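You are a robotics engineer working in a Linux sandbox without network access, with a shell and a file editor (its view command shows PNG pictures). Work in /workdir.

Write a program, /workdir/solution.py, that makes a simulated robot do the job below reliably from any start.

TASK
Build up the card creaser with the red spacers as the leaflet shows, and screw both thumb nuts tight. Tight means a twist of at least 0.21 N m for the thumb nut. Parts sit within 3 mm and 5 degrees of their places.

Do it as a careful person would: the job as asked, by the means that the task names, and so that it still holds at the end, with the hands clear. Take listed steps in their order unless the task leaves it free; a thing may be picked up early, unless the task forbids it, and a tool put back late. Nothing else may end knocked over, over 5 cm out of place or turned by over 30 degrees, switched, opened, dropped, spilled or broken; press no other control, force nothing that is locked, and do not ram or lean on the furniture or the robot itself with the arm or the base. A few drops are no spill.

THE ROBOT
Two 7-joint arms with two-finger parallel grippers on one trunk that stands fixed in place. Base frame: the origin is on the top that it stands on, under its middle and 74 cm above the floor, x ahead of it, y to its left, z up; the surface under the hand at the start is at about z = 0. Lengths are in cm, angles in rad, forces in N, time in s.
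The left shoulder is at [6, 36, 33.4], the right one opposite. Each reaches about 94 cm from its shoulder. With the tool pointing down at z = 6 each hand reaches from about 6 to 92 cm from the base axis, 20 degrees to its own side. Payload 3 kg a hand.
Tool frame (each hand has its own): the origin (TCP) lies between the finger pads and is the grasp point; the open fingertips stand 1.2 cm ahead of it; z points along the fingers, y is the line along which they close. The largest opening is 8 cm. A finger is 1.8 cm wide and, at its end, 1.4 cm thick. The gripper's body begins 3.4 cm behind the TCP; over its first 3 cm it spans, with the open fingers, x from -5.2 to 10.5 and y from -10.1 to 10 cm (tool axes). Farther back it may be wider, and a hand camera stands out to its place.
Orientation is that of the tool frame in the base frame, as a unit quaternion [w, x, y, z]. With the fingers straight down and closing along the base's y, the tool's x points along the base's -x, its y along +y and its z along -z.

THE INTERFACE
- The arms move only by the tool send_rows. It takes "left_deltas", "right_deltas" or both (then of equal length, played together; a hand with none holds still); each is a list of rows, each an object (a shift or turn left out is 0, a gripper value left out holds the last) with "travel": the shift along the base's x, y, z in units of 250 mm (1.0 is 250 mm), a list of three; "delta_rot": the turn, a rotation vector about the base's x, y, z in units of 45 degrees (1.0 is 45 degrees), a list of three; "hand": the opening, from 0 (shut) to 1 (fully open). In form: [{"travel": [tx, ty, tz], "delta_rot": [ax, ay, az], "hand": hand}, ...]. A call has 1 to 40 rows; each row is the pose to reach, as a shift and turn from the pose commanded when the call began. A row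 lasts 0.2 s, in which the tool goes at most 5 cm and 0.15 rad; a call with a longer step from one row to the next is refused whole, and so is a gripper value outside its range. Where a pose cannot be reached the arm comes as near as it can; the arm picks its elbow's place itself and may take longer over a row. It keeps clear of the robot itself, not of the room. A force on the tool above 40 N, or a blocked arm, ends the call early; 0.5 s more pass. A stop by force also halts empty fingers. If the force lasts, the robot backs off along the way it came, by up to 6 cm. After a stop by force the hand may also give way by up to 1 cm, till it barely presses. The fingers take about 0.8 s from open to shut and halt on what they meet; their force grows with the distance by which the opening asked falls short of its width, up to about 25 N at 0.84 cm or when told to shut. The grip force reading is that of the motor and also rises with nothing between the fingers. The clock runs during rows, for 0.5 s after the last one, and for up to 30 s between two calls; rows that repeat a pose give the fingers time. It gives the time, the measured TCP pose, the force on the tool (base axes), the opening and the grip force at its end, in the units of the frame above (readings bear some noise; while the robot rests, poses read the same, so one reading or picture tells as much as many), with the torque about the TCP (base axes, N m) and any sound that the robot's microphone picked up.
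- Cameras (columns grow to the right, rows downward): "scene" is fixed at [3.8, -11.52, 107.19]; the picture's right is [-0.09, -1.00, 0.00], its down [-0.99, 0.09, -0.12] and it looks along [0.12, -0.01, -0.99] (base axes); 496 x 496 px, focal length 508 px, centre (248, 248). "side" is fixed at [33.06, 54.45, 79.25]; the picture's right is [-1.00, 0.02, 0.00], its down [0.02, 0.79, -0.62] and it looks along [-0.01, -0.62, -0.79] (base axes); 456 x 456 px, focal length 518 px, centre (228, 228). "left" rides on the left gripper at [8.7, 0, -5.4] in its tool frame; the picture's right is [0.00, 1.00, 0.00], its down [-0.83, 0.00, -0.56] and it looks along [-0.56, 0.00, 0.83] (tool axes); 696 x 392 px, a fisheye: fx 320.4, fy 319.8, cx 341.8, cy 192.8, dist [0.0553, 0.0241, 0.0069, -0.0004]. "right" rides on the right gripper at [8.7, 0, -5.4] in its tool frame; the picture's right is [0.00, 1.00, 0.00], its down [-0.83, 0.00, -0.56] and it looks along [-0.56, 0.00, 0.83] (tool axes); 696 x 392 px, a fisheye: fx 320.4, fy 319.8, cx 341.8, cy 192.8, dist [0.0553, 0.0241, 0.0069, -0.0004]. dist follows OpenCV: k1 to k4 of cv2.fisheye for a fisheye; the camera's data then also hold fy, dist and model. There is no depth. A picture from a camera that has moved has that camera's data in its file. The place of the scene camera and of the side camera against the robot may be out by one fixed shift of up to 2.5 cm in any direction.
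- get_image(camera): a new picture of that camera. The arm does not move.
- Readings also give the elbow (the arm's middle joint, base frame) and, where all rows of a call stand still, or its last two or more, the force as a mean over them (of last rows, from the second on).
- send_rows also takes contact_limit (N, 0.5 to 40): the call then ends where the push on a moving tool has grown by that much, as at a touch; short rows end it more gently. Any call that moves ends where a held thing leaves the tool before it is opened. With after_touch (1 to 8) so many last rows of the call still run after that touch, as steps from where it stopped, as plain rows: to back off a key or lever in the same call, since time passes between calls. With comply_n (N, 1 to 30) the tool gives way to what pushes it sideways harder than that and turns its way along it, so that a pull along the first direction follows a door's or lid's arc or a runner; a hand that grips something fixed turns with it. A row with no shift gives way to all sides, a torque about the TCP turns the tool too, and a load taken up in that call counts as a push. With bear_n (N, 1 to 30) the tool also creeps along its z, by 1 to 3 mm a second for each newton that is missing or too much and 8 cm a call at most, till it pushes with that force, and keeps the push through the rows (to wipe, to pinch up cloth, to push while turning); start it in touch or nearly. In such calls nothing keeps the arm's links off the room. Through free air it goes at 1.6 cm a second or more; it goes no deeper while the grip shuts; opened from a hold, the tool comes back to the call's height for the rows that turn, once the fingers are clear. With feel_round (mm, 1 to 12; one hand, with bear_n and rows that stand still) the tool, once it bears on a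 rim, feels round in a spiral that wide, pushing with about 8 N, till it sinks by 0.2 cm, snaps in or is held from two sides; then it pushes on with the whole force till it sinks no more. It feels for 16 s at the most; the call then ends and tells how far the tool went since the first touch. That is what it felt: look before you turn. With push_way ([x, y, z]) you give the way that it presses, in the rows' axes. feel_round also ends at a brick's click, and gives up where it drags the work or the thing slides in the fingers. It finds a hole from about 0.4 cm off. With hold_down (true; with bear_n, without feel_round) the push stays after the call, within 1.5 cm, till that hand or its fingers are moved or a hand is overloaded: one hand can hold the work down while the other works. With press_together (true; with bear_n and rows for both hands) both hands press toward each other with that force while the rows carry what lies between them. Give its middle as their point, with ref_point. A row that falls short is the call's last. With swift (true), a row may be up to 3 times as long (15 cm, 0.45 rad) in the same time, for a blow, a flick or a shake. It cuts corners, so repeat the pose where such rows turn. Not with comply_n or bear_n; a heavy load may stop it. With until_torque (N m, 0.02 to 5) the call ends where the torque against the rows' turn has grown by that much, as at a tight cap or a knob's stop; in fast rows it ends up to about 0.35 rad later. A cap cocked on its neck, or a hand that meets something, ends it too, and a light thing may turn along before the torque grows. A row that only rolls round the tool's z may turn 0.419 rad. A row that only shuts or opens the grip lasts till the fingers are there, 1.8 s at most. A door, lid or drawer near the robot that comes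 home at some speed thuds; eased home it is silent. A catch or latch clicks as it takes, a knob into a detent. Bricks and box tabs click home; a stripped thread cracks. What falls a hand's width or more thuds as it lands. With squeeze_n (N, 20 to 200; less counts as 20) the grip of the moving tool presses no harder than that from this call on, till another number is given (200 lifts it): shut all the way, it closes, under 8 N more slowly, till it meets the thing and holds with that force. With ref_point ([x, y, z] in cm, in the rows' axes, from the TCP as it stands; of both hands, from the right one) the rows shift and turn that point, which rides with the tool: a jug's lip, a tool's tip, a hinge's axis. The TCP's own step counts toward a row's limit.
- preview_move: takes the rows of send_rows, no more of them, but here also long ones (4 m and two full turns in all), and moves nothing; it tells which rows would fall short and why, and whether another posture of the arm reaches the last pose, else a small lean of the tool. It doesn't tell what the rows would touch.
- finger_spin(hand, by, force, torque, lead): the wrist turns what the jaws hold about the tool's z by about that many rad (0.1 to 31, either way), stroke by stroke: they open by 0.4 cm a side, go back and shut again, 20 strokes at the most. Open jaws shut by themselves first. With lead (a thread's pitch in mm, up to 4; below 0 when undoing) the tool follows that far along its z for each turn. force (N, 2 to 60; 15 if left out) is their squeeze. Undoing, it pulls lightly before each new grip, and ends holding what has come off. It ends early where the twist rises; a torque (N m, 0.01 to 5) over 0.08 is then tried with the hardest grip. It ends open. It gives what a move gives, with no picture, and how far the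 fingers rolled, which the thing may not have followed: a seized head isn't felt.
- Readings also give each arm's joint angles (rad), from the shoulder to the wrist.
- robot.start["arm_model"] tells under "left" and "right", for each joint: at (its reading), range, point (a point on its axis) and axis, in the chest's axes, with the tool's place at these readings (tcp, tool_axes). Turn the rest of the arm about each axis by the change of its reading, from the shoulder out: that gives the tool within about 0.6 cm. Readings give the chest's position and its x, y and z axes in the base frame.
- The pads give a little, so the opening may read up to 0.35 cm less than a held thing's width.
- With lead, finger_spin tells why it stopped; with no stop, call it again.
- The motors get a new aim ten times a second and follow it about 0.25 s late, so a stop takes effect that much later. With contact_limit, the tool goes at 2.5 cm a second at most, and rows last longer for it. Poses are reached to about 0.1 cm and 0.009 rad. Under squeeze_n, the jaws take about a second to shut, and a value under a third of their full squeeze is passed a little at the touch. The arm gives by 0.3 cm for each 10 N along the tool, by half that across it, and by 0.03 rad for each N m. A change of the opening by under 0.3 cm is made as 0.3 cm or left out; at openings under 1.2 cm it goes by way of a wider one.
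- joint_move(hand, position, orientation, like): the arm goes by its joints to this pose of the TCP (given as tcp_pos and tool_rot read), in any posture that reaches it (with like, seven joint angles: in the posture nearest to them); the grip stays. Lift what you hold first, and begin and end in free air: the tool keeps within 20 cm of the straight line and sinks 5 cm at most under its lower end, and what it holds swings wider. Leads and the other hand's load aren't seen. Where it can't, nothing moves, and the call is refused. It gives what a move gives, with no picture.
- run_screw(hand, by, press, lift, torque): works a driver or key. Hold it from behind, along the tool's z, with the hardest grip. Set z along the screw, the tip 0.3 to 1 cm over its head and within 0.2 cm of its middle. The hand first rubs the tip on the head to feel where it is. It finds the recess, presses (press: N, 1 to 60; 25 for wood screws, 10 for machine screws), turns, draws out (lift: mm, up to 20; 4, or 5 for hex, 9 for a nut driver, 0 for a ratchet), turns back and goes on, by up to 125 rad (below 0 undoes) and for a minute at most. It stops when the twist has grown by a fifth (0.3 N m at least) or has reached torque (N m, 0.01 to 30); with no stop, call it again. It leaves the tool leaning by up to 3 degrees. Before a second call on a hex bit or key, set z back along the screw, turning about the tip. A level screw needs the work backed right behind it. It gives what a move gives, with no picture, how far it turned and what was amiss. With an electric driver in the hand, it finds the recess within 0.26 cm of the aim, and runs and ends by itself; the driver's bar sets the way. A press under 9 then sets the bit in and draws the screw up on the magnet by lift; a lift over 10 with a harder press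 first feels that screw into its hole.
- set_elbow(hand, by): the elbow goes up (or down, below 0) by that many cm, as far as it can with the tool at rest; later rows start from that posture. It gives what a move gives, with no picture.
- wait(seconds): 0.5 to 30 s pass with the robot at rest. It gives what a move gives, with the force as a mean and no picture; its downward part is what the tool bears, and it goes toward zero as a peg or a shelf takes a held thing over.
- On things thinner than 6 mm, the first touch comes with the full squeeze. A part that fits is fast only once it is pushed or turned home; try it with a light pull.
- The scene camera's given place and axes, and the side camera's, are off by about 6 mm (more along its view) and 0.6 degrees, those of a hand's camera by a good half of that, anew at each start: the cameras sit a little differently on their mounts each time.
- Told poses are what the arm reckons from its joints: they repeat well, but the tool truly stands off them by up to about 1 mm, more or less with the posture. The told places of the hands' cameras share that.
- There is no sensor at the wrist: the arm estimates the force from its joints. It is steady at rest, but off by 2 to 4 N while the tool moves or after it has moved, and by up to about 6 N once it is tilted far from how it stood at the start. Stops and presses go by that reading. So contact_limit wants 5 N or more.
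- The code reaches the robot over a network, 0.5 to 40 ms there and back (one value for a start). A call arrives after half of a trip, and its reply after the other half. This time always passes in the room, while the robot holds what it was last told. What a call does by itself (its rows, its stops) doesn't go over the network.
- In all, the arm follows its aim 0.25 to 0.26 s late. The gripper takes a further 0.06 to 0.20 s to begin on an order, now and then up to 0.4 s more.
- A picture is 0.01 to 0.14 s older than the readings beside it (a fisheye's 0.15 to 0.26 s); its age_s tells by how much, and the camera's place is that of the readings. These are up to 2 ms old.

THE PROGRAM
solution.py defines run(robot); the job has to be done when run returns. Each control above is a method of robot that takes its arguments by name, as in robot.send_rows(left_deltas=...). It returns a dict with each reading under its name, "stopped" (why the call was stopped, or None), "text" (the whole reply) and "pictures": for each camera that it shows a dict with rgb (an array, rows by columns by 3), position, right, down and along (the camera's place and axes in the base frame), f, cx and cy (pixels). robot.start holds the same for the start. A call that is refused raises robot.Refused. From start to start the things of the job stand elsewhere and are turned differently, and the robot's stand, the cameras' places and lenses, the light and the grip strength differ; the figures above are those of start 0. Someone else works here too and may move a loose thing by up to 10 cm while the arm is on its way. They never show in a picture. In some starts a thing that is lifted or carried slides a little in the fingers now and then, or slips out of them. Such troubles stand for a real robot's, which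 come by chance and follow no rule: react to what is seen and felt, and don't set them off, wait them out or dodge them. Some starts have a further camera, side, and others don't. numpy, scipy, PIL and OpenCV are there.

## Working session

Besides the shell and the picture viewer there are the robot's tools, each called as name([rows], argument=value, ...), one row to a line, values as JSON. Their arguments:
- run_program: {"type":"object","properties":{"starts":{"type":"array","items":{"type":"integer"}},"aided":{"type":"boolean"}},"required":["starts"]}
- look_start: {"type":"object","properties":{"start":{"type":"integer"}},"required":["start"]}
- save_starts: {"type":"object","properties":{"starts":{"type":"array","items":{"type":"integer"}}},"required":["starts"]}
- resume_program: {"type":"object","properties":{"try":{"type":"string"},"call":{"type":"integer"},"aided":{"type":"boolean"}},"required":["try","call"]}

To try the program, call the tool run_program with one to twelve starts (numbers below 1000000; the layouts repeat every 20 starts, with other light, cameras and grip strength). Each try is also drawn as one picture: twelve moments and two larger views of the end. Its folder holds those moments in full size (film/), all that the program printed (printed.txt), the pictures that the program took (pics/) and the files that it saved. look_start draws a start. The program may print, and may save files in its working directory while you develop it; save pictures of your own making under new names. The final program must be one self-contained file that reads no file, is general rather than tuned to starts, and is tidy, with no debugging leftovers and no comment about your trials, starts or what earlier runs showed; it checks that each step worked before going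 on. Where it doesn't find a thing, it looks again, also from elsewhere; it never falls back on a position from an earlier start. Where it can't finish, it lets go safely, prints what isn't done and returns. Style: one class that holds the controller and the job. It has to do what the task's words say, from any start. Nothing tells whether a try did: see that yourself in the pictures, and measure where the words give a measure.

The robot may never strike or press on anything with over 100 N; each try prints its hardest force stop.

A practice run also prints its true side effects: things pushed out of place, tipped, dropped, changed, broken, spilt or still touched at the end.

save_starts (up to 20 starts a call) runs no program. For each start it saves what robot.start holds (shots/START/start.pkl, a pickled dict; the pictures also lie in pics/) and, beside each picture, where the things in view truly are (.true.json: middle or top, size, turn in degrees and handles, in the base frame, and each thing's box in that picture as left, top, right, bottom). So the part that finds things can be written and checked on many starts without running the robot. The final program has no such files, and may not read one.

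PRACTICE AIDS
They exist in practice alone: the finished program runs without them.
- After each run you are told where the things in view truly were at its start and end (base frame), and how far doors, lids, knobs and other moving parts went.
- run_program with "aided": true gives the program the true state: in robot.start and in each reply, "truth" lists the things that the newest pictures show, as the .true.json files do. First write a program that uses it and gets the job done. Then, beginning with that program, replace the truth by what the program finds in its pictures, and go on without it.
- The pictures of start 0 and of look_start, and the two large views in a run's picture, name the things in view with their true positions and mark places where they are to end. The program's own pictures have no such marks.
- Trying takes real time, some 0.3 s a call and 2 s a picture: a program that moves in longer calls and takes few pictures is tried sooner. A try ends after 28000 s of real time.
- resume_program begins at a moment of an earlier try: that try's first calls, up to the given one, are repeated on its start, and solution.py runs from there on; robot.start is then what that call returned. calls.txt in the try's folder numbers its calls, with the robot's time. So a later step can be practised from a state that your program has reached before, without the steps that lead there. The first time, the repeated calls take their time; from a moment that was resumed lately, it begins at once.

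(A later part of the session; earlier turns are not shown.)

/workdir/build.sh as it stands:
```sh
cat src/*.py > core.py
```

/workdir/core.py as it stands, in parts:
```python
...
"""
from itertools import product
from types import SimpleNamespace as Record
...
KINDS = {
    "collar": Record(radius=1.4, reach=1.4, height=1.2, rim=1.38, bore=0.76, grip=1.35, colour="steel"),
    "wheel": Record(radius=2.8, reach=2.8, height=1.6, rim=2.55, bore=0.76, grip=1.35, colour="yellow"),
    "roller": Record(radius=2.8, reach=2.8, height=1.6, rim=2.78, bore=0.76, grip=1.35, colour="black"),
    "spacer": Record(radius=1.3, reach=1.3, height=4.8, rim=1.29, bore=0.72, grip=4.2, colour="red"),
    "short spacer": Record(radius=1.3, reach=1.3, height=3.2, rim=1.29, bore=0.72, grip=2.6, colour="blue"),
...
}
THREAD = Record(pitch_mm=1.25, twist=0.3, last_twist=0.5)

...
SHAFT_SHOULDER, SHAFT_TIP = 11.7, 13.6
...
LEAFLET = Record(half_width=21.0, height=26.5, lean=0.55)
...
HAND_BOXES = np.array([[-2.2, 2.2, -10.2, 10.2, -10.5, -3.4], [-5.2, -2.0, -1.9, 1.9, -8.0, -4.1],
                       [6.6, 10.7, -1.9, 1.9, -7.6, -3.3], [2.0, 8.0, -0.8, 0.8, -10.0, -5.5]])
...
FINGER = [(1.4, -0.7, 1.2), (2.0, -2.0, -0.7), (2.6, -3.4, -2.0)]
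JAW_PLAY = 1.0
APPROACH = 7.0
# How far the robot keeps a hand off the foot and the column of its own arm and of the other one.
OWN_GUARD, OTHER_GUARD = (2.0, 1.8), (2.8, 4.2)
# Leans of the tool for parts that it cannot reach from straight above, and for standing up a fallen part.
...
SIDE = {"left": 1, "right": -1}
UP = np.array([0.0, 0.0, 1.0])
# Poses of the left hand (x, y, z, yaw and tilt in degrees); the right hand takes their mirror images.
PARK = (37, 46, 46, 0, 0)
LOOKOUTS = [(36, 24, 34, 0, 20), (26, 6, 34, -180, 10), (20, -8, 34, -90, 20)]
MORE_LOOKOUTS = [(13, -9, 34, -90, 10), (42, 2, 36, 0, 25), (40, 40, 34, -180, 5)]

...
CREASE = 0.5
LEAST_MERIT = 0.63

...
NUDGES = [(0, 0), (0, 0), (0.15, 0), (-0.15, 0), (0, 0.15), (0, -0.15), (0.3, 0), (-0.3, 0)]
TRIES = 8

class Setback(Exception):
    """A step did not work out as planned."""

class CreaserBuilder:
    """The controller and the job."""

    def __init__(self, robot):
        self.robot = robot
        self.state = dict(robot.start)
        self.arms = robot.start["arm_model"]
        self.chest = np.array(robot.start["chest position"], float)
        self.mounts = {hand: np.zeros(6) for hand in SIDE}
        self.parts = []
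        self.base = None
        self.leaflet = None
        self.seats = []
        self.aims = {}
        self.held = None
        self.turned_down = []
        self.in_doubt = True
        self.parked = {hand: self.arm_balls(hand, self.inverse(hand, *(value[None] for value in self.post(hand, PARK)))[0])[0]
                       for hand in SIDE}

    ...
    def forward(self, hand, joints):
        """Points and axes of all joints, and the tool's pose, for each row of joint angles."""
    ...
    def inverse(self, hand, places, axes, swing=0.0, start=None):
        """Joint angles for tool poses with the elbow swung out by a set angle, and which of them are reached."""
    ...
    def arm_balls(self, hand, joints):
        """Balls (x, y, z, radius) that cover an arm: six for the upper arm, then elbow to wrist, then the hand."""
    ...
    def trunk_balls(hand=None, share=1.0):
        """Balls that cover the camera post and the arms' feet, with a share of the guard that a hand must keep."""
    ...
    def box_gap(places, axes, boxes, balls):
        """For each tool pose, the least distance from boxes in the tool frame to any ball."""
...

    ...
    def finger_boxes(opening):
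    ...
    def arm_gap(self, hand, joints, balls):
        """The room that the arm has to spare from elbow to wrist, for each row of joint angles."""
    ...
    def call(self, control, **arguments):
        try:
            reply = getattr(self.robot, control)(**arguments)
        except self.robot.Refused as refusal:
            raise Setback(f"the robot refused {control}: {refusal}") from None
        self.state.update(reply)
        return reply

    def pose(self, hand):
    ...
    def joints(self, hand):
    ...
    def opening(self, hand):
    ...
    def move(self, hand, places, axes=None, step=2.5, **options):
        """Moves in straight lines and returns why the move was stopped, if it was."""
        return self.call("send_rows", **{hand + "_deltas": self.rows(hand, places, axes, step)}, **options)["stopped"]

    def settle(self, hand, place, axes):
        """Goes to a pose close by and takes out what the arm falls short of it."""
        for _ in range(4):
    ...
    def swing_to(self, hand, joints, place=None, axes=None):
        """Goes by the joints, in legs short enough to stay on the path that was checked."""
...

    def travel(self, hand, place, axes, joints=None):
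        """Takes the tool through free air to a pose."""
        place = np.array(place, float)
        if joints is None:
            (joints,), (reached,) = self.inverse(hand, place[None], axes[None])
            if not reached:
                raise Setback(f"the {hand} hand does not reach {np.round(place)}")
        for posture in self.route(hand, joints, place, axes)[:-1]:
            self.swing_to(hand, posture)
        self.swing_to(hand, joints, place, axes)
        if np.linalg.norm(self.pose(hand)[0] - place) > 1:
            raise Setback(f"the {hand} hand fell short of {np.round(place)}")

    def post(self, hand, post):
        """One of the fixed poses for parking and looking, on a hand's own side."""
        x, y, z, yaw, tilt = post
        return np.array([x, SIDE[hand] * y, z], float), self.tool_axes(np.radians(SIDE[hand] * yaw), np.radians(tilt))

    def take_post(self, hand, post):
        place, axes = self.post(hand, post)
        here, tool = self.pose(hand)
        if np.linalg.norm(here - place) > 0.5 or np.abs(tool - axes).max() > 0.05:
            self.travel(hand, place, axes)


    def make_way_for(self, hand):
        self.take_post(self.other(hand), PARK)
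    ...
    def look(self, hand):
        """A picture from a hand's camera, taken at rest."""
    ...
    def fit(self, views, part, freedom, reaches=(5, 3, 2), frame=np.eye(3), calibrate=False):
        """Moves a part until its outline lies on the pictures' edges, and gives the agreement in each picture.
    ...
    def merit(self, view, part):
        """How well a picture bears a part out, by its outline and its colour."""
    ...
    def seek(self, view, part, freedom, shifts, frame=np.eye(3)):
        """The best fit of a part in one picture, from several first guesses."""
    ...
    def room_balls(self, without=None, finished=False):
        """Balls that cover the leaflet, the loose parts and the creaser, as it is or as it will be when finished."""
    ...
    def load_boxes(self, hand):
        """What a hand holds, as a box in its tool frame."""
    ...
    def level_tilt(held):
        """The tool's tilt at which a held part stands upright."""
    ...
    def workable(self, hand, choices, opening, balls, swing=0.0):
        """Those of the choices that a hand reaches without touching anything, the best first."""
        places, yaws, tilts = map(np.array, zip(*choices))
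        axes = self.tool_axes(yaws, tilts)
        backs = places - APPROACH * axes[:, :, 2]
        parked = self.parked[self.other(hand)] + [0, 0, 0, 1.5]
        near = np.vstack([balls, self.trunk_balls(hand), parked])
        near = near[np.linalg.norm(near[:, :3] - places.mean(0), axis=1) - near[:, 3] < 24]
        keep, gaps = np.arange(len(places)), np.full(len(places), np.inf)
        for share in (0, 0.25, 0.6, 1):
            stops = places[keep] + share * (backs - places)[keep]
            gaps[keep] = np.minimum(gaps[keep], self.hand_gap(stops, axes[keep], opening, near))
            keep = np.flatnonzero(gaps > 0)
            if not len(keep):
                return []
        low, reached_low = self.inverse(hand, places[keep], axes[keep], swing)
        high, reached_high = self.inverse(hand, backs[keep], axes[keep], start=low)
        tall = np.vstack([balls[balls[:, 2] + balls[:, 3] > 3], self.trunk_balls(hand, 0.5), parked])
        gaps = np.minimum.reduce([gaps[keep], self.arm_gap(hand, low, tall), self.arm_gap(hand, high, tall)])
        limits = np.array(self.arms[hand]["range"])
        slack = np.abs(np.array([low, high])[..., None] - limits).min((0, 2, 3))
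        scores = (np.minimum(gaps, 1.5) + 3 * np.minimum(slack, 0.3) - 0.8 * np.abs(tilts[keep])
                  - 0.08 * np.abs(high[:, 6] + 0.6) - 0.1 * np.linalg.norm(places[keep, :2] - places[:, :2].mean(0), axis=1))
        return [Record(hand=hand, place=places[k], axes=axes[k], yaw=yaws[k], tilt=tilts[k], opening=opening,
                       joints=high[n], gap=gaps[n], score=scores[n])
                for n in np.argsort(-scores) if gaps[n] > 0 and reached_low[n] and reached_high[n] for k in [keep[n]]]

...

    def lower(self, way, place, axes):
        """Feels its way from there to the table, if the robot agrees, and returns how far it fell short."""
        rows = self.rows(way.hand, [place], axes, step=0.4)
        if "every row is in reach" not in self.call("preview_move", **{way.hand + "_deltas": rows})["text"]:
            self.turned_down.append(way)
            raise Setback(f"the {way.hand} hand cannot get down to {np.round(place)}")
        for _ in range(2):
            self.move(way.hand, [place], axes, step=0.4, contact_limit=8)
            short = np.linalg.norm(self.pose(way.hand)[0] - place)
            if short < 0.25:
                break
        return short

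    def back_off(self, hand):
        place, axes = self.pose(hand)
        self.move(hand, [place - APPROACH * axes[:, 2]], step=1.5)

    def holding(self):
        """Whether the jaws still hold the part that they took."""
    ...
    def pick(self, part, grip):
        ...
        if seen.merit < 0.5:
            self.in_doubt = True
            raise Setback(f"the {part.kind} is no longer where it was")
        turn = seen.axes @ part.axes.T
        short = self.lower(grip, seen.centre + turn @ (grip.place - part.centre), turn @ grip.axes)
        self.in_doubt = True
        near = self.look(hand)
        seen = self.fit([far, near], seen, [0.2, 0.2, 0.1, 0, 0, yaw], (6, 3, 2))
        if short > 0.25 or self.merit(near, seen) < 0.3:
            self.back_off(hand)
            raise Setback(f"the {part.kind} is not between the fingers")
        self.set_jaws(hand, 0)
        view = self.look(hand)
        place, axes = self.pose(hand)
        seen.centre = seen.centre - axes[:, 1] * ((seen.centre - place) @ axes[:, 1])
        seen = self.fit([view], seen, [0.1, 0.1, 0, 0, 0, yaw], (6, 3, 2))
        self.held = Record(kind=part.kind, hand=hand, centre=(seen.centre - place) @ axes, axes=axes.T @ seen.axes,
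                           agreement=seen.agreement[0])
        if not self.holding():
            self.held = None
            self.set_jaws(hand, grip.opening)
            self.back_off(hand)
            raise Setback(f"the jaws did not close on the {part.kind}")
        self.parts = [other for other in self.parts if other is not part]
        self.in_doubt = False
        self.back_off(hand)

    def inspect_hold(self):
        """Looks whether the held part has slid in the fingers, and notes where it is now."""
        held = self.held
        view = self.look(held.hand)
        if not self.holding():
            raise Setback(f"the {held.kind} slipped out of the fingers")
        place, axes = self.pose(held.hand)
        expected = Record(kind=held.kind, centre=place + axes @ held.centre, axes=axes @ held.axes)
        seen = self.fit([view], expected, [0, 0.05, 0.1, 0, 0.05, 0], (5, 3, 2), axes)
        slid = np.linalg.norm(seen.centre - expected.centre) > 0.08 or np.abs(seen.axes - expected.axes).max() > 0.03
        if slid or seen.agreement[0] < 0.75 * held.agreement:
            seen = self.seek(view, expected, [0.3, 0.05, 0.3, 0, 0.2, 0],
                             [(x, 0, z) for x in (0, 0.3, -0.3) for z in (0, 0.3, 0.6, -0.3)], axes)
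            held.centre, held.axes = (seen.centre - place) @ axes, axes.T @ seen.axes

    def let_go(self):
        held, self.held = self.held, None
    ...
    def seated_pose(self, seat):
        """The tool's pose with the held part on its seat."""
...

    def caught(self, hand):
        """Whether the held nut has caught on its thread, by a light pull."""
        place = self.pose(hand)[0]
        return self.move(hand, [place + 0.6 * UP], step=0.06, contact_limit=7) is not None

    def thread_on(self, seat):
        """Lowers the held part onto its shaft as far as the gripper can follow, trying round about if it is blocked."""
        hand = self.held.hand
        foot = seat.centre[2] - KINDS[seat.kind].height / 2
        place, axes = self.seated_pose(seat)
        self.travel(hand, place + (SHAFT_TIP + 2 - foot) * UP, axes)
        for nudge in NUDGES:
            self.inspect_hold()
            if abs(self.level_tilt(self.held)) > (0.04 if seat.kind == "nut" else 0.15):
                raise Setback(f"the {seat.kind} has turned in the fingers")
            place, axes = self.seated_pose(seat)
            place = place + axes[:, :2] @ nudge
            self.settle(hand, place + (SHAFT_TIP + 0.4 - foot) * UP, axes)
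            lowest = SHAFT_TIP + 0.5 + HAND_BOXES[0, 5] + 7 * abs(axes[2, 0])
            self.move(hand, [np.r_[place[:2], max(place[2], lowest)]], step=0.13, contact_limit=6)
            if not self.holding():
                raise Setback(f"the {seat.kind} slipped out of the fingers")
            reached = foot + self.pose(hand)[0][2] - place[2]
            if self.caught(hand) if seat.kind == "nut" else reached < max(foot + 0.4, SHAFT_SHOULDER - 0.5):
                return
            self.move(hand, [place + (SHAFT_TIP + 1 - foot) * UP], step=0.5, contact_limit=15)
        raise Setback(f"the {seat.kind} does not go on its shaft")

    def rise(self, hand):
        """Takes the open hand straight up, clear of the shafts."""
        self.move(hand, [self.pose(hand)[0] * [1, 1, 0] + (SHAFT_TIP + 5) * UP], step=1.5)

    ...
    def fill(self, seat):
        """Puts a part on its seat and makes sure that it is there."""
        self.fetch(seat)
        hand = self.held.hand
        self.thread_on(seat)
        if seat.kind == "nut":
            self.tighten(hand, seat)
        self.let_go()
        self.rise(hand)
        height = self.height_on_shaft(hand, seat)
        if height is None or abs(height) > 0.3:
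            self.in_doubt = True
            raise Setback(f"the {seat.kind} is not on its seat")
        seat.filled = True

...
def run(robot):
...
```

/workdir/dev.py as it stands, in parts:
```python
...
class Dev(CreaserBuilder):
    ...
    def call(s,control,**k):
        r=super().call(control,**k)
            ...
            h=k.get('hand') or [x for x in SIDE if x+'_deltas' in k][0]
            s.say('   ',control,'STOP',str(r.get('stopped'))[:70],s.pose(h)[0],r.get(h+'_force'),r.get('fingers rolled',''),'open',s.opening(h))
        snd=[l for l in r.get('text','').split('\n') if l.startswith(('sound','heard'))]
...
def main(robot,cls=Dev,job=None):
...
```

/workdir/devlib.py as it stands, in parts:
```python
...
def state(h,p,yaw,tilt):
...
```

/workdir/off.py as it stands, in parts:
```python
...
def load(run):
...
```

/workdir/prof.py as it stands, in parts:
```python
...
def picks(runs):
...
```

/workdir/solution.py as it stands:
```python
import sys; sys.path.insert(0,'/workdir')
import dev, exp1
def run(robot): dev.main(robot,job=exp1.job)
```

```bash
cd /workdir; cat runs/019_start*/trace.txt
```

```text
[345 t452 r227] ('left', 'long') rms [0.51 0.59 0.47] mean [-0.04  0.01] max 0.74
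[345 t452 r227] ('left', 'seg1') rms [0.48 0.47 0.61 0.61 0.53 0.57] mean [0.1  0.11] max 1.23
[345 t452 r227] ('left', 'seg.5') rms [0.32 0.29 0.43 0.27 0.23 0.3 ] mean [-0.09  0.02] max 0.52
[345 t452 r227] ('left', 'open') rms [0.53 0.49 0.32] mean [-0.01 -0.06] max 0.54
[345 t452 r227] ('left', 'hover') rms [0.48 0.32 0.32 0.49 0.41 0.41] mean [ 0.   -0.16] max 0.6
[345 t452 r227] ('right', 'long') rms [0.6  0.75 0.74] mean [0.09 0.08] max 1.32
[345 t452 r227] ('right', 'seg1') rms [0.39 0.3  0.52 0.52 0.47 0.45] mean [ 0.13 -0.03] max 0.89
[345 t452 r227] ('right', 'seg.5') rms [0.42 0.4  0.41 0.4  0.24 0.25] mean [0.   0.04] max 0.45
[345 t452 r227] ('right', 'open') rms [0.43 0.31 0.38] mean [ 0.03 -0.04] max 0.47
[345 t452 r227] ('right', 'hover') rms [0.31 0.39 0.35 0.58 0.5  0.51] mean [-0.2  -0.23] max 0.77
[344 t448 r224] ('left', 'long') rms [0.5  0.61 0.69] mean [ 0.11 -0.12] max 1.11
[344 t448 r224] ('left', 'seg1') rms [0.38 0.35 0.5  0.37 0.36 0.39] mean [ 0.06 -0.21] max 0.75
[344 t448 r224] ('left', 'seg.5') rms [0.33 0.29 0.34 0.37 0.53 0.4 ] mean [ 0.11 -0.03] max 0.62
[344 t448 r224] ('left', 'open') rms [0.47 0.52 0.37] mean [ 0.07 -0.14] max 0.63
[344 t448 r224] ('left', 'hover') rms [0.56 0.4  0.38 0.55 0.58 0.53] mean [ 0.2  -0.07] max 0.93
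[344 t448 r224] ('right', 'long') rms [0.41 0.56 0.52] mean [ 0.11 -0.25] max 0.94
[344 t448 r224] ('right', 'seg1') rms [0.4  0.41 0.65 0.45 0.36 0.4 ] mean [0.2  0.05] max 0.52
[344 t448 r224] ('right', 'seg.5') rms [0.23 0.35 0.27 0.46 0.53 0.49] mean [-0.1 -0. ] max 0.8
[344 t448 r224] ('right', 'open') rms [0.55 0.3  0.31] mean [ 0.03 -0.04] max 0.52
[344 t448 r224] ('right', 'hover') rms [0.51 0.42 0.51 0.5  0.63 0.5 ] mean [0.13 0.14] max 0.91
```

```bash
cd /workdir; export OMP_NUM_THREADS=1; cat > t14.py <<'E'
from prof import *
P=picks(glob.glob('runs/018*'))
for p in P:
    b=p.b; V=p.V; j=p.j
    if j+1>=len(V) or V[j+1].tag!='pick' or abs(V[j+1].st[V[j].hand+'_opening']-2*KINDS[p.kind].radius)>.5: continue
    f=b.fit(p.views,p.part,[.2,.2,.1,0,0,0],(6,3,2)); h=V[j].hand
    b.state.update(V[j].st); pl,ax=b.pose(h); c0=(f.centre-pl)@ax; A=ax.T@f.axes
    print(p.run[-7:],p.kind,h,'near',c0*10); c0[1]=0
    k=j+1
    while k<len(V) and V[k].tag in('pick','inspect_hold') and V[k].hand==h and abs(V[k].st[h+'_opening']-2*KINDS[p.kind].radius)<.5 and k<j+4:
        b.state.update(V[k].st); pl,ax=b.pose(h); e=Record(kind=p.kind,centre=pl+ax@c0,axes=ax@A); o=[]
        for fr in([.2,.1,.2,0,.1,0],[.2,.1,0,0,0,0],[0,.1,.2,0,0,0]):
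            g=b.fit([V[k]],e,fr,(6,3,2),ax); o+=[((g.centre-pl)@ax*10).round(1),np.degrees(Rotation.from_matrix(ax.T@g.axes@e.axes.T@ax).as_rotvec()[1]).round(1),g.agreement]
        print('   ',V[k].tag[:4],*o); k+=1
E
python t14.py
```

```text
start16 collar right near [0.42 0.11 8.11]
    pick [ 1.1 -0.2  7.6] -0.0 [0.84] [ 0.4 -0.2  8.1] 0.0 [0.85] [ 0.4 -0.2  8. ] 0.0 [0.84]
    insp [ 0.5 -0.3  7.5] -0.2 [0.81] [-0.2 -0.3  8.1] 0.0 [0.84] [ 0.4 -0.3  7.6] 0.0 [0.8]
start16 collar right near [0.05 0.09 7.96]
    pick [-0.4 -0.3  8.3] -0.3 [0.85] [ 0.  -0.2  8. ] 0.0 [0.86] [ 0.  -0.2  7.9] 0.0 [0.86]
    insp [ 0.1 -0.3  8.3] -0.3 [0.81] [ 0.6 -0.4  8. ] 0.0 [0.83] [ 0.  -0.3  8.4] 0.0 [0.82]
_start9 collar left near [-0.34  0.42  7.78]
    pick [-0.8  0.3  7.6] 0.9 [0.86] [-1.   0.3  7.8] 0.0 [0.83] [-0.3  0.3  7.2] 0.0 [0.83]
    insp [-1.   0.4  7.6] 0.4 [0.79] [-1.3  0.4  7.8] 0.0 [0.81] [-0.3  0.3  7.1] 0.0 [0.8]
_start9 collar right near [-0.29  0.31  7.99]
    pick [-0.1  0.5  7.5] 0.1 [0.85] [-0.8  0.5  8. ] 0.0 [0.86] [-0.3  0.5  7.6] 0.0 [0.85]
    insp [-0.5  0.1  7.9] -0.4 [0.78] [-0.6  0.1  8. ] -0.0 [0.77] [-0.3  0.1  7.7] -0.0 [0.78]
    insp [-0.2  0.2  8.1] -0.4 [0.77] [-0.1  0.2  8. ] -0.0 [0.76] [-0.3  0.2  8.1] -0.0 [0.77]
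_start9 collar left near [-0.44  0.49  7.93]
    pick [-1.   0.8  8.3] 0.5 [0.66] [-0.6  0.8  7.9] -0.0 [0.66] [-0.4  0.7  7.8] -0.0 [0.7]
    insp [-1.3  0.8  8.4] -0.3 [0.71] [-0.7  0.8  7.9] -0.0 [0.68] [-0.4  0.7  7.7] -0.0 [0.69]
    insp [-0.9  0.9  8.5] -0.3 [0.67] [-0.2  0.8  7.9] -0.0 [0.69] [-0.4  0.9  8.1] -0.0 [0.7]
_start9 wheel right near [-1.37  0.5   5.92]
    pick [-1.4  0.4  5.9] -0.1 [0.85] [-1.4  0.4  5.9] 0.0 [0.85] [-1.4  0.4  5.9] 0.0 [0.85]
    insp [-1.5 -0.1  6.2] 0.0 [0.78] [-1.1 -0.1  5.9] -0.0 [0.78] [-1.4 -0.1  6.2] -0.0 [0.78]
_start9 roller left near [-1.16  0.28  6.15]
    pick [-1.   0.6  5.8] 0.4 [0.78] [-1.4  0.6  6.2] 0.0 [0.75] [-1.2  0.6  6. ] 0.0 [0.76]
    insp [-1.2  0.9  5.9] 0.2 [0.73] [-1.5  0.9  6.2] 0.0 [0.69] [-1.2  0.9  5.9] 0.0 [0.72]
_start8 collar left near [ 0.38 -0.78  7.09]
    pick [0.6 0.6 7. ] -0.0 [0.81] [0.5 0.6 7.1] 0.0 [0.81] [0.4 0.6 7.2] 0.0 [0.81]
    insp [0.4 0.1 7.3] -0.2 [0.77] [0.7 0.1 7.1] 0.0 [0.78] [0.4 0.1 7.3] 0.0 [0.78]
    insp [0.5 0.1 7.5] -0.1 [0.8] [1.  0.1 7.1] 0.0 [0.83] [0.4 0.1 7.6] 0.0 [0.79]
_start8 collar left near [-0.11  0.52  7.19]
    pick [0.1 0.3 7. ] 0.1 [0.83] [-0.2  0.3  7.2] 0.0 [0.82] [-0.1  0.3  7.1] 0.0 [0.83]
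    insp [-0.5  0.2  7. ] -0.2 [0.74] [-0.7  0.2  7.2] -0.0 [0.76] [-0.1  0.2  6.8] -0.0 [0.75]
_start8 wheel left near [-1.43  0.01  5.36]
    pick [-1.5  0.1  5.5] 0.1 [0.82] [-1.5  0.1  5.4] -0.0 [0.81] [-1.4  0.1  5.4] -0.0 [0.81]
    insp [-1.4  0.3  5. ] -0.1 [0.84] [-1.8  0.3  5.4] -0.0 [0.84] [-1.4  0.3  5. ] -0.0 [0.84]
    insp [-1.5  0.3  5. ] -0.1 [0.84] [-1.9  0.3  5.4] -0.0 [0.83] [-1.4  0.3  4.9] -0.0 [0.83]
```

```bash
cd /workdir; for r in runs/009* runs/010* runs/011* runs/012*; do echo == $r; ls $r; grep -i -E "spin|twist|rolled|nut" $r/printed.txt | cut -c1-420 | head -20; done
```

```text
== runs/009_start0
calls.txt
film
film.png
log.pkl
pics
printed.txt
solution.py
== runs/010_start0
calls.txt
film
film.png
log.pkl
pics
printed.txt
solution.py
[ 0.03 -0.06 -0.58] {'name': 'thumb nut', 'centre': [23.5, -0.2, 16.0], 'size': [2.8, 2.8, 1.8], 'yaw': 81.0, 'tilt': 0, 'foot_top_z': [15.1, 16.9]}
spin 377.7 [23.53, -0.19, 14.91] F [-0.7, -0.3, -1.5] Tz -0.07 o 4.18 0.1 ['fingers rolled: 19.373', 'strokes: 7']
spin 446.2 [23.53, -0.13, 14.75] F [0.3, -0.5, -1.4] Tz -0.06 o 4.18 0.1 ['fingers rolled: 13.073', 'strokes: 7', 'stopped: the twist at the wrist rose to the torque asked for']
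the twist at the wrist rose to the torque asked for []
== runs/011_start0
calls.txt
film
film.png
pics
printed.txt
solution.py
spin 0.3 511.4 [23.65, -0.15, 14.66] F [0.4, -0.2, -1.2] Tz -0.05 o 4.18 0.1 ['fingers rolled: 4.171', 'strokes: 7', 'stopped: the twist at the wrist rose to the torque asked for']
spin 0.4 540.6 [23.58, -0.12, 14.72] F [0.1, 0.2, 0.4] Tz -0.07 o 4.23 0.1 ['fingers rolled: 2.164', 'strokes: 4', 'stopped: the twist at the wrist rose to the torque asked for']
spin 0.5 580.5 [23.57, -0.11, 14.75] F [-1.1, 1.7, -1.5] Tz -0.07 o 4.29 0.2 ['fingers rolled: 6.004', 'strokes: 6']
spin 0.7 609.4 [23.48, -0.2, 14.72] F [0.4, 0.5, -0.9] Tz -0.16 o 4.23 0.0 ['fingers rolled: 6.004', 'strokes: 4']
spin 1.0 636.2 [23.55, -0.14, 14.66] F [0.7, 1.2, -0.8] Tz -0.06 o 4.23 0.0 ['fingers rolled: 3.176', 'strokes: 4', 'stopped: it turns too hard, or the strokes slip, at about 0.']
== runs/012_start0
calls.txt
film
film.png
pics
printed.txt
solution.py
fingers rolled: 3.997
```

```bash
cd /workdir; cat runs/010_start0/printed.txt | cut -c1-300 | tail -22; cat runs/011_start0/printed.txt | cut -c1-400;  cat runs/012_start0/printed.txt | cut -c1-400 | tail -40; tail -25 runs/012_start0/solution.py
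```

```text
grip 286.2 [13.73, -14.2, 1.51] F [-0.4, 1.2, -0.5] Tz -0.01 o 2.7 25.1 []
[ 0.03 -0.06 -0.58] {'name': 'thumb nut', 'centre': [23.5, -0.2, 16.0], 'size': [2.8, 2.8, 1.8], 'yaw': 81.0, 'tilt': 0, 'foot_top_z': [15.1, 16.9]}
0 0 297.2 [23.49, -0.13, 15.08] F [0.2, -0.9, 0.6] Tz 0.14 o 2.7 24.5 ['stopped in row 5 (left hand): the force on the tool changed ']
      [23.5, -0.1, 14.5] 0
0.1 0 301.4 [23.5, -0.06, 15.26] F [-4.3, 0.3, -0.3] Tz -0.14 o 2.67 24.8 ['stopped in row 4 (left hand): the force on the tool changed ']
      [23.5, -0.2, 14.5] 0
0 0.2 305.6 [23.49, -0.05, 15.31] F [-0.9, -0.2, -0.2] Tz -0.12 o 2.67 25.2 ['stopped in row 5 (left hand): the force on the tool changed ']
      [23.5, -0.1, 14.5] 0
0.3 0 309.3 [23.5, -0.06, 15.31] F [-1.2, -0.1, -0.2] Tz -0.15 o 2.67 24.8 ['stopped in row 3 (left hand): the force on the tool changed ']
      [23.5, -0.2, 14.5] 0
0.12 0.08 313.4 [23.51, -0.06, 15.32] F [-4.3, 0.1, 0.6] Tz -0.15 o 2.67 25.3 ['stopped in row 4 (left hand): the force on the tool changed ']
      [23.5, -0.1, 14.5] 0
spin 377.7 [23.53, -0.19, 14.91] F [-0.7, -0.3, -1.5] Tz -0.07 o 4.18 0.1 ['fingers rolled: 19.373', 'strokes: 7']
None []
      [23.5, -0.2, 14.1] 0 44.0
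spin 446.2 [23.53, -0.13, 14.75] F [0.3, -0.5, -1.4] Tz -0.06 o 4.18 0.1 ['fingers rolled: 13.073', 'strokes: 7', 'stopped: the twist at the wrist rose to the torque asked for']
the twist at the wrist rose to the torque asked for []
      [23.5, -0.1, 13.8] 0 -6.0
(np.float64(-111.59985977013879), np.float64(-0.5457050759082694)) [-0.67, 0.389, 1.674, 2.686, -0.721, 0.609, -0.316]
[0.11, 0.13, -0.07] -111.6005946620969 (-6.0, 13.8)
0 0.07 -111.8 
1 0.25 -111.9 (-6.0, 13.8)
2 0.11 -112.6 
3 0.23 -113.2 (-6.0, 13.8)
4 0.16 -113.8 
5 0.04 -113.9 (-7.0, 13.8)
6 0.23 -114.5 
7 0.08 -115.0 (-7.0, 13.8)
8 0.08 -115.6 
9 0.06 -116.2 (-8.0, 13.8)
10 -0.02 -116.4 
11 0.14 -117.0 (-8.0, 13.8)
12 0.17 -117.6 
13 0.2 -118.1 (-8.0, 13.8)
spin 0.3 511.4 [23.65, -0.15, 14.66] F [0.4, -0.2, -1.2] Tz -0.05 o 4.18 0.1 ['fingers rolled: 4.171', 'strokes: 7', 'stopped: the twist at the wrist rose to the torque asked for']
(-10.0, 13.8)
spin 0.4 540.6 [23.58, -0.12, 14.72] F [0.1, 0.2, 0.4] Tz -0.07 o 4.23 0.1 ['fingers rolled: 2.164', 'strokes: 4', 'stopped: the twist at the wrist rose to the torque asked for']
(-10.0, 13.8)
spin 0.5 580.5 [23.57, -0.11, 14.75] F [-1.1, 1.7, -1.5] Tz -0.07 o 4.29 0.2 ['fingers rolled: 6.004', 'strokes: 6']
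(-11.0, 13.8)
spin 0.7 609.4 [23.48, -0.2, 14.72] F [0.4, 0.5, -0.9] Tz -0.16 o 4.23 0.0 ['fingers rolled: 6.004', 'strokes: 4']
(-12.0, 13.8)
spin 1.0 636.2 [23.55, -0.14, 14.66] F [0.7, 1.2, -0.8] Tz -0.06 o 4.23 0.0 ['fingers rolled: 3.176', 'strokes: 4', 'stopped: it turns too hard, or the strokes slip, at about 0.']
(-12.0, 13.8)
-0.5 Tz 0.025 0.06 hand -121.7 (-6.0, 13.8)
25.1
1 Tz -0.253 0.11 hand -107.0 (-2.0, 13.8)
1 Tz -0.155 0.09 hand -91.8 (13.0, 13.8)
1 Tz -0.047 0.07 hand -76.6 (28.0, 13.8)
-0.5 Tz -0.105 0.07 hand -84.7 (20.0, 13.8)
-0.5 Tz -0.095 0.07 hand -92.3 (13.0, 13.8)
-0.5 Tz -0.044 0.08 hand -100.1 (5.0, 13.8)
-0.5 Tz 0.088 0.05 hand -108.0 (-2.0, 13.8)
-0.5 Tz 0.198 0.07 hand -115.8 (-8.0, 13.8)
-0.5 Tz 0.182 0.06 hand -124.2 (-9.0, 13.8)
-0.5 Tz 0.138 0.05 hand -132.0 (-10.0, 13.8)
-0.5 Tz 0.056 0.08 hand -140.2 (-10.0, 13.8)
-0.5 Tz 0.126 0.17 hand -147.7 (-11.0, 13.8)
-0.5 Tz 0.158 0.1 hand -156.0 (-12.0, 13.8)
None
(-12.0, 13.8)
None
(-12.0, 13.8)

right_tcp_pos: [39.99, -46.0, 44.96]
right_tool_rot: [0.0, 0.0, 1.0, 0.0]
right_force: [-0.7, 0.3, -2.5]
right_mean force: [-0.7, 0.39, -2.56]
right_torque: [0.06, -0.04, -0.21]
right_opening: 8.0
right_grip_force: 0.1
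right_joint angles: [-0.246, -0.651, -0.031, 2.379, -0.017, 1.414, -0.267]
right_elbow: [-6.31, -33.19, 63.51]
chest position: [-0.02, 0.01, 33.4]
chest axes: [[1.0, 0.0, 0.0], [0.0, 1.0, 0.0], [0.0, 0.0, 1.0]]
stops so far: 1, the hardest at 40 N
fingers rolled: 3.997
strokes: 5
import sys,time; sys.path.insert(0,'/workdir')
from devlib import *
np.set_printoptions(precision=2,suppress=True)
def run(robot):
    d=Dev(robot); h='left'
    L=np.array([23.48,-0.125])
    def nut():
        d.pic(h); t=near(d,'nut',L); return t['yaw'],t['centre'][2]
    def turn(a,n):
        T=[]
        for i in range(n):
            d.upd(robot.send_rows(left_deltas=[{'delta_rot':[0,0,a/45]}])); T.append(d.st['left_torque'][2])
        print(a,'Tz',np.mean(T).round(3),np.std(T).round(2),'hand',round(yawtilt(d.pose(h)[1])[0],1),nut())
    d.upd(robot.send_rows(left_deltas=[{'travel':[0,0,-.5/25]}]))
    turn(-.5,20)
    grip(d,h,0); print(d.st['left_grip_force'])
    for k in range(3): turn(1,15)
    for k in range(10): turn(-.5,16)
    grip(d,h,4.2)
    r=d.upd(robot.finger_spin(hand=h,by=4,lead=1.25,torque=1.0)); print(r['stopped']); print(nut())
    r=d.upd(robot.finger_spin(hand=h,by=4,torque=1.0)); print(r['stopped']); print(nut())
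    print(r['text'][-500:])
```

```bash
cd /workdir; cat > ed1.py <<'E'
import re
def sub(f,a,b,cnt=1):
    s=open(f).read(); assert s.count(a)>=1,(f,a); assert cnt!=1 or s.count(a)==1,(f,a,s.count(a)); open(f,'w').write(s.replace(a,b))
def method(f,name,new):
    s=open(f).read(); m=re.search(r'^(    @\w+\n)?    def '+name+r'\(.*?(?=^\n*    (?:def |@|# -----)|^\n*def |\Z)',s,re.S|re.M); assert m,name
    open(f,'w').write(s[:m.start()]+new.strip('\n')+('\n' if new.strip() else '')+s[m.end()+(0 if new.strip() else 1):])
E
cat > ed2.py <<'E'
from ed1 import *
H,M,V,F,P,S,J=['src/'+x+'.py' for x in '00_head 10_motion 20_vision 25_find 30_plan 35_survey 40_job'.split()]
sub(H,'LEAST_MERIT = 0.63','LEAST_MERIT = 0.6')
sub(H,"        self.mounts = {","        self.commanded = {hand: self.pose(hand) for hand in SIDE}\n        self.mounts = {")
method(M,'rows','''
    def rows(self, hand, place, axes=None, step=2.5):
        """Rows that lead in a straight line from the pose last commanded to a new one."""
        origin, tool = self.commanded[hand]
        turn = np.zeros(3) if axes is None else Rotation.from_matrix(axes @ tool.T).as_rotvec()
        count = min(40, int(max(np.linalg.norm(place - origin) / step, np.linalg.norm(turn) / 0.12)) + 1)
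        return [{"travel": ((place - origin) * k / count / 25).tolist(),
                 "delta_rot": (turn * min(1, 0.12 * k / (np.linalg.norm(turn) + 1e-9)) / (np.pi / 4)).tolist()}
                for k in range(1, count + 1)]
''')
method(M,'move','''
    def move(self, hand, place, axes=None, step=2.5, **options):
        """Moves in a straight line and returns why the move was stopped, if it was."""
        stopped = self.call("send_rows", **{hand + "_deltas": self.rows(hand, place, axes, step)}, **options)["stopped"]
        self.note_command(hand, place, self.commanded[hand][1] if axes is None else axes, stopped)
        return stopped

    def note_command(self, hand, place, axes, stopped):
        """Keeps the commanded pose, which the arm follows more steadily than corrections from its readings."""
        arrived = not stopped and np.linalg.norm(self.pose(hand)[0] - place) < 0.4
        self.commanded[hand] = (place, axes) if arrived else self.pose(hand)
''')
method(M,'settle','')
sub(M,'''["stopped"]
            if stopped:
                raise Setback(f"the {hand} arm was''','''["stopped"]
            self.note_command(hand, tcp, tool, stopped)
            if stopped:
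                raise Setback(f"the {hand} arm was''')
method(M,'route','''
    def obstacles(self, hand, room, other_arm):
        """What a hand has to keep clear of, and what its arm has to."""
        return [np.vstack([room, self.trunk_balls(hand, share), other_arm + [0, 0, 0, share * OTHER_GUARD[1]]])
                for share in (1, 0.45)]

    def routes(self, hand, joints, place, axes):
        """Lists of postures on clear ways to a pose: directly, or up and toward the open, across and down again."""
        other = self.other(hand)
        for_hand, for_arm = self.obstacles(hand, self.room_balls(), self.arm_balls(other, self.joints(other)[None])[0])
        boxes = [*HAND_BOXES, *self.finger_boxes(self.opening(hand)), *self.load_boxes(hand)]
        origin, tool = self.pose(hand)
        ends, places = np.array([self.joints(hand), joints]), np.array([origin, place])
        narrow = []
        for pull, height in product((0, 0.35, 0.7), (0, 14, 22, 30, 38)):
            raised = places + pull * (self.post(hand, OPEN_AIR)[0] - places) * [1, 1, 0]
            raised[:, 2] = np.maximum(raised[:, 2], height)
            above, reached = self.inverse(hand, raised, np.array([tool, axes]), start=ends)
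            postures = [ends[0], *above[reached & (np.linalg.norm(raised - places, axis=1) > 1)], ends[1]]
            path = np.vstack([np.linspace(a, b, int(np.abs(b - a).max() / 0.06) + 2)
                              for a, b in zip(postures, postures[1:])])
            tcp, tools = self.forward(hand, path)[2:]
            gaps = np.minimum.reduce([self.box_gap(tcp, tools, boxes, for_hand), self.arm_gap(hand, path, for_arm),
                                      tcp[:, 2] - (5 if self.leaflet else LEAFLET.height + 2)])
            apart = np.minimum(*[np.linalg.norm((tcp - end)[:, :2], axis=1) for end in (tcp[0], tcp[-1])])
            spare = (gaps - np.minimum(2, min(gaps[0], gaps[-1], 1.0) - 0.3 + 0.25 * apart)).min()
            if spare >= 0:
                yield postures[1:]
            elif gaps.min() > min(gaps[0], gaps[-1], 0.6) - 0.3:
                narrow.append((spare, postures[1:]))
        for _, postures in sorted(narrow, key=lambda way: -way[0]):
            yield postures
''')
method(M,'travel','''
    def travel(self, hand, place, axes, joints=None):
        """Takes the tool through free air to a pose, by another way if the robot refuses one."""
        if joints is None:
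            (joints,), (reached,) = self.inverse(hand, place[None], axes[None])
            if not reached:
                raise Setback(f"the {hand} hand does not reach {np.round(place)}")
        for skipped in (0, 1, 3, 6):
            postures = next(islice(self.routes(hand, joints, place, axes), skipped, None), None)
            if postures is None:
                break
            try:
                for posture in postures[:-1]:
                    self.swing_to(hand, posture)
                self.swing_to(hand, joints, place, axes)
            except Refusal:
                continue
            if np.linalg.norm(self.pose(hand)[0] - place) < 1:
                return
        raise Setback(f"the {hand} arm has no clear way to {np.round(place)}")
''')
sub(M,'raise Setback(f"the robot refused','raise Refusal(f"the robot refused')
sub(M,"            self.travel(hand, place, axes)\n\n\n","            self.travel(hand, place, axes)\n\n")
sub(H,'from itertools import product','from itertools import islice, product')
sub(H,'class CreaserBuilder:','class Refusal(Setback):\n    """The robot refused a call, and nothing moved."""\n\n\nclass CreaserBuilder:')
sub(H,'PARK = (37, 46, 46, 0, 0)\n','PARK = (37, 46, 46, 0, 0)\nOPEN_AIR = (32, 8, 30, 0, 0)\n')
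sub(P,'''        parked = self.parked[self.other(hand)] + [0, 0, 0, 1.5]
        near = np.vstack([balls, self.trunk_balls(hand), parked])
''','''        near, tall = self.obstacles(hand, balls, self.parked[self.other(hand)])
''')
sub(P,'''        tall = np.vstack([balls[balls[:, 2] + balls[:, 3] > 3], self.trunk_balls(hand, 0.5), parked])
''','''        tall = tall[tall[:, 2] + tall[:, 3] > 3]
''')
method(J,'lower','''
    def lower(self, way, place, axes):
        """Feels its way from there to the table, if the robot agrees, and returns how far it fell short."""
        rows = self.rows(way.hand, place, axes, step=0.4)
        if "every row is in reach" not in self.call("preview_move", **{way.hand + "_deltas": rows})["text"]:
            self.turned_down.append(way)
            raise Setback(f"the {way.hand} hand cannot get down to {np.round(place)}")
        for _ in range(2):
            self.move(way.hand, place, axes, step=0.4, contact_limit=8)
            short = np.linalg.norm(self.pose(way.hand)[0] - place)
            if short < 0.25:
                break
        return short
''')
method(J,'back_off','''
    def back_off(self, hand):
        place, axes = self.commanded[hand]
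        self.move(hand, place - APPROACH * axes[:, 2], step=1.5)
''')
sub(J,'''        if short > 0.25 or self.merit(near, seen) < 0.3:
''','''        if short > 0.25 or seen.agreement[1] < 0.45:
            self.turned_down.append(grip)
''')
sub(J,'''        view = self.look(hand)
        place, axes = self.pose(hand)
        seen.centre = seen.centre - axes[:, 1] * ((seen.centre - place) @ axes[:, 1])
        seen = self.fit([view], seen, [0.1, 0.1, 0, 0, 0, yaw], (6, 3, 2))
        self.held = Record(kind=part.kind, hand=hand, centre=(seen.centre - place) @ axes, axes=axes.T @ seen.axes,
                           agreement=seen.agreement[0])
''','''        view = self.look(hand)
        place, axes = self.pose(hand)
        seen.centre = seen.centre - axes[:, 1] * ((seen.centre - place) @ axes[:, 1])
        gripped = self.fit([view], seen, [0.1, 0.1, 0, 0, 0, yaw], (6, 3, 2))
        self.held = Record(kind=part.kind, hand=hand, centre=((seen.centre + gripped.centre) / 2 - place) @ axes,
                           axes=axes.T @ gripped.axes, agreement=gripped.agreement[0])
''')
method(J,'inspect_hold','''
    def inspect_hold(self):
        """Looks whether the held part has slid in the fingers, and notes where it is now."""
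        held = self.held
        view = self.look(held.hand)
        if not self.holding():
            raise Setback(f"the {held.kind} slipped out of the fingers")
        place, axes = self.pose(held.hand)
        expected = Record(kind=held.kind, centre=place + axes @ held.centre, axes=axes @ held.axes)
        seen = self.fit([view], expected, IN_PADS, (6, 3, 2), axes)
        if seen.agreement[0] < 0.8 * held.agreement:
            shifts = [(x, 0, z) for x in (0, 0.3, -0.3) for z in (0, 0.3, 0.6, 0.9, -0.3)]
            seen = self.seek(view, expected, IN_PADS, shifts, axes)
        if np.linalg.norm(seen.centre - expected.centre) > 0.13 or np.abs(seen.axes - expected.axes).max() > 0.025:
            held.centre, held.axes = (seen.centre - place) @ axes, axes.T @ seen.axes
''')
sub(H,'JAW_PLAY = 1.0\n','JAW_PLAY = 1.0\n# How far a part may slide along and turn about the axes of the tool that holds it.\nIN_PADS = [0.2, 0.05, 0.2, 0, 0.1, 0]\n')
method(J,'caught','''
    def caught(self, hand):
        """Whether the held nut has caught on its thread, by a light pull."""
        return self.move(hand, self.pose(hand)[0] + 0.6 * UP, step=0.06, contact_limit=7) is not None
''')
method(J,'thread_on','''
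    def thread_on(self, seat):
        """Lowers the held part onto its shaft as far as the gripper can follow, trying round about if it is blocked."""
        hand = self.held.hand
        foot = seat.centre[2] - KINDS[seat.kind].height / 2
        place, axes = self.seated_pose(seat)
        self.travel(hand, place + (SHAFT_TIP + 2 - foot) * UP, axes)
        for nudge in NUDGES:
            self.inspect_hold()
            if abs(self.level_tilt(self.held)) > (0.04 if seat.kind == "nut" else 0.15):
                raise Setback(f"the {seat.kind} has turned in the fingers")
            place, axes = self.seated_pose(seat)
            place = place + axes[:, :2] @ nudge
            self.swing_to(hand, self.joints(hand), place + (SHAFT_TIP + 1 - foot) * UP, axes)
            lowest = SHAFT_TIP + 0.5 + HAND_BOXES[0, 5] + 7 * abs(axes[2, 0])
            self.move(hand, np.r_[place[:2], max(place[2], lowest)], step=0.13, contact_limit=FITTING_PUSH)
            if not self.holding():
                raise Setback(f"the {seat.kind} slipped out of the fingers")
            reached = foot + self.pose(hand)[0][2] - place[2]
            if self.caught(hand) if seat.kind == "nut" else reached < max(foot + 0.4, SHAFT_SHOULDER - 0.5):
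                return
            self.move(hand, place + (SHAFT_TIP + 1.5 - foot) * UP, step=0.5, contact_limit=15)
        raise Setback(f"the {seat.kind} does not go on its shaft")
''')
sub(H,'TRIES = 8','FITTING_PUSH = 9\nTRIES = 8')
sub(J,'self.move(hand, [self.pose(hand)[0] * [1, 1, 0] + (SHAFT_TIP + 5) * UP], step=1.5)','self.move(hand, self.commanded[hand][0] * [1, 1, 0] + (SHAFT_TIP + 5) * UP, step=1.5)')
method(J,'tighten','''
    def tighten(self, hand):
        """Runs a nut down its thread until the twist has risen twice running, and then leans on it once more."""
        rolled, stops = 0.0, 0
        while stops < 2 and rolled < THREAD.most_roll:
            reply = self.call("finger_spin", hand=hand, by=float(np.clip(THREAD.roll - rolled, 6, 18)), lead=THREAD.pitch_mm,
                              torque=THREAD.twist)
            rolled += max(2.0, reply["fingers rolled"])
            stops = stops + 1 if reply["stopped"] else 0
        self.call("finger_spin", hand=hand, by=3, lead=THREAD.pitch_mm, torque=THREAD.last_twist)
        self.commanded[hand] = self.pose(hand)
''')
sub(J,'self.tighten(hand, seat)','self.tighten(hand)')
sub(H,'THREAD = Record(pitch_mm=1.25,','THREAD = Record(pitch_mm=1.25, roll=36, most_roll=54,')
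s=open('dev.py').read()
s=re.sub(r"    def settle.*?\n.*?\n","",s,1)
s=s.replace("r.get('fingers rolled','')","r.get('fingers rolled',[l for l in r['text'].split('\\n') if 'rolled' in l] or '')")
open('dev.py','w').write(s)
E
python ed2.py; sh build.sh; grep -n "self.move(\|self.rows(" core.py; cat > solution.py <<'E'
import sys; sys.path.insert(0,'/workdir')
import dev
def run(robot): dev.main(robot)
E
python - <<'E'
import pickle,glob
C=pickle.load(open('/workdir/runs/018_start9/calls.pkl','rb'))
print([k for k in C[107][2]])
E
export OMP_NUM_THREADS=1; (python t4.py 0 1 2 3 4 5 6 7 8 9 > o1.txt &  python t4.py 10 11 12 13 14 15 16 17 18 19 > o2.txt; wait); cat o1.txt o2.txt
```

```text
252:        return self.call("send_rows", **{hand + "_deltas": self.rows(hand, places, axes, step)}, **options)["stopped"]
257:            self.move(hand, [place], axes, step=1.0)
919:        rows = self.rows(way.hand, [place], axes, step=0.4)
924:            self.move(way.hand, [place], axes, step=0.4, contact_limit=8)
932:        self.move(hand, [place - APPROACH * axes[:, 2]], step=1.5)
1055:        return self.move(hand, [place + 0.6 * UP], step=0.06, contact_limit=7) is not None
1071:            self.move(hand, [np.r_[place[:2], max(place[2], lowest)]], step=0.13, contact_limit=6)
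1077:            self.move(hand, [place + (SHAFT_TIP + 1 - foot) * UP], step=0.5, contact_limit=15)
1082:        self.move(hand, [self.pose(hand)[0] * [1, 1, 0] + (SHAFT_TIP + 5) * UP], step=1.5)
['stopped', 'text', 't', 'left_tcp_pos', 'left_tool_rot', 'left_force', 'left_torque', 'left_opening', 'left_grip_force', 'left_joint angles', 'left_elbow', 'right_tcp_pos', 'right_tool_rot', 'right_force', 'right_torque', 'right_opening', 'right_grip_force', 'right_joint angles', 'right_elbow', "right joints allow a turn about the tool's z of", 'chest position', 'chest axes', 'head pan, tilt', 'stopped in row 21 (right hand)']
0 14 -3.0 l0l1r0r1 collar[10, -24]?r/t51/g0.2 collar[16, 1]R?l/t12/g0.5 6s
1 14 7.0 l1r0r1  4s
2 14 -3.0 l0l1r0r1 collar[14, 26]?l/t48/g0.4 4s
3 14 7.0 l1r0r1 nut[29, -2]Rr/t-10/g0.7 5s
4 14 -13.0 l0l1 roller[17, -29]?l/t-18/g0.2 8s
5 13 -3.0 l0l1r0r1  3s
6 14 -3.0 l0l1r0r1 wheel[10, 1]!r/t-24/g0.4 7s
7 14 -3.0 l0l1r0r1 roller[11, 0]!r/t-24/g0.2 nut[15, -25]l/t-20/g0.5 7s
8 14 -13.0 l0l1  2s
9 13 -3.0 l0l1r0r1 collar[14, 3]R?r/t0/g0.9 3s
10 14 7.0 l1r0r1 wheel[16, 21]?r/t-5/g1.2 11s
11 14 -3.0 l0l1r0r1 collar[11, 2]?r/t-14/g0.3 collar[13, -5]R?l/t-10/g1.0 collar[14, -23]l/t-20/g0.7 8s
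12 14 -3.0 l0l1r0r1  7s
13 14 7.0 l1r0r1 bridge[31, 0]?l/t0/g0.4/sw0.5 collar[17, -30]?r/t48/g0.2 7s
14 14 -13.0 l0l1  2s
15 14 -3.0 l0l1r0r1 bridge[14, 3]?r/t35/g0.3 3s
16 13 -3.0 l0l1r0r1 collar[11, 22]r/t-20/g0.7 1s
17 14 -3.0 l0l1r0r1 bridge[8, 10]l/t-20/g0.5 nut[42, -12]r/t24/g0.5 2s
18 13 -13.0 l0l1 bridge[31, -5]r/t24/g0.6 5s
19 14 7.0 l1r0r1 collar[4, 22]r/t-24/g0.7 8sTraceback (most recent call last):
  File "/workdir/ed2.py", line 4, in <module>
    sub(H,"        self.mounts = {","        self.commanded = {hand: self.pose(hand) for hand in SIDE}\n        self.mounts = {")
    ~~~^^^^^^^^^^^^^^^^^^^^^^^^^^^^^^^^^^^^^^^^^^^^^^^^^^^^^^^^^^^^^^^^^^^^^^^^^^^^^^^^^^^^^^^^^^^^^^^^^^^^^^^^^^^^^^^^^^^^^^^^^^
  File "/workdir/ed1.py", line 3, in sub
    s=open(f).read(); assert s.count(a)>=1,(f,a); assert cnt!=1 or s.count(a)==1,(f,a,s.count(a)); open(f,'w').write(s.replace(a,b))
                             ^^^^^^^^^^^^^
AssertionError: ('src/00_head.py', '        self.mounts = {')
```

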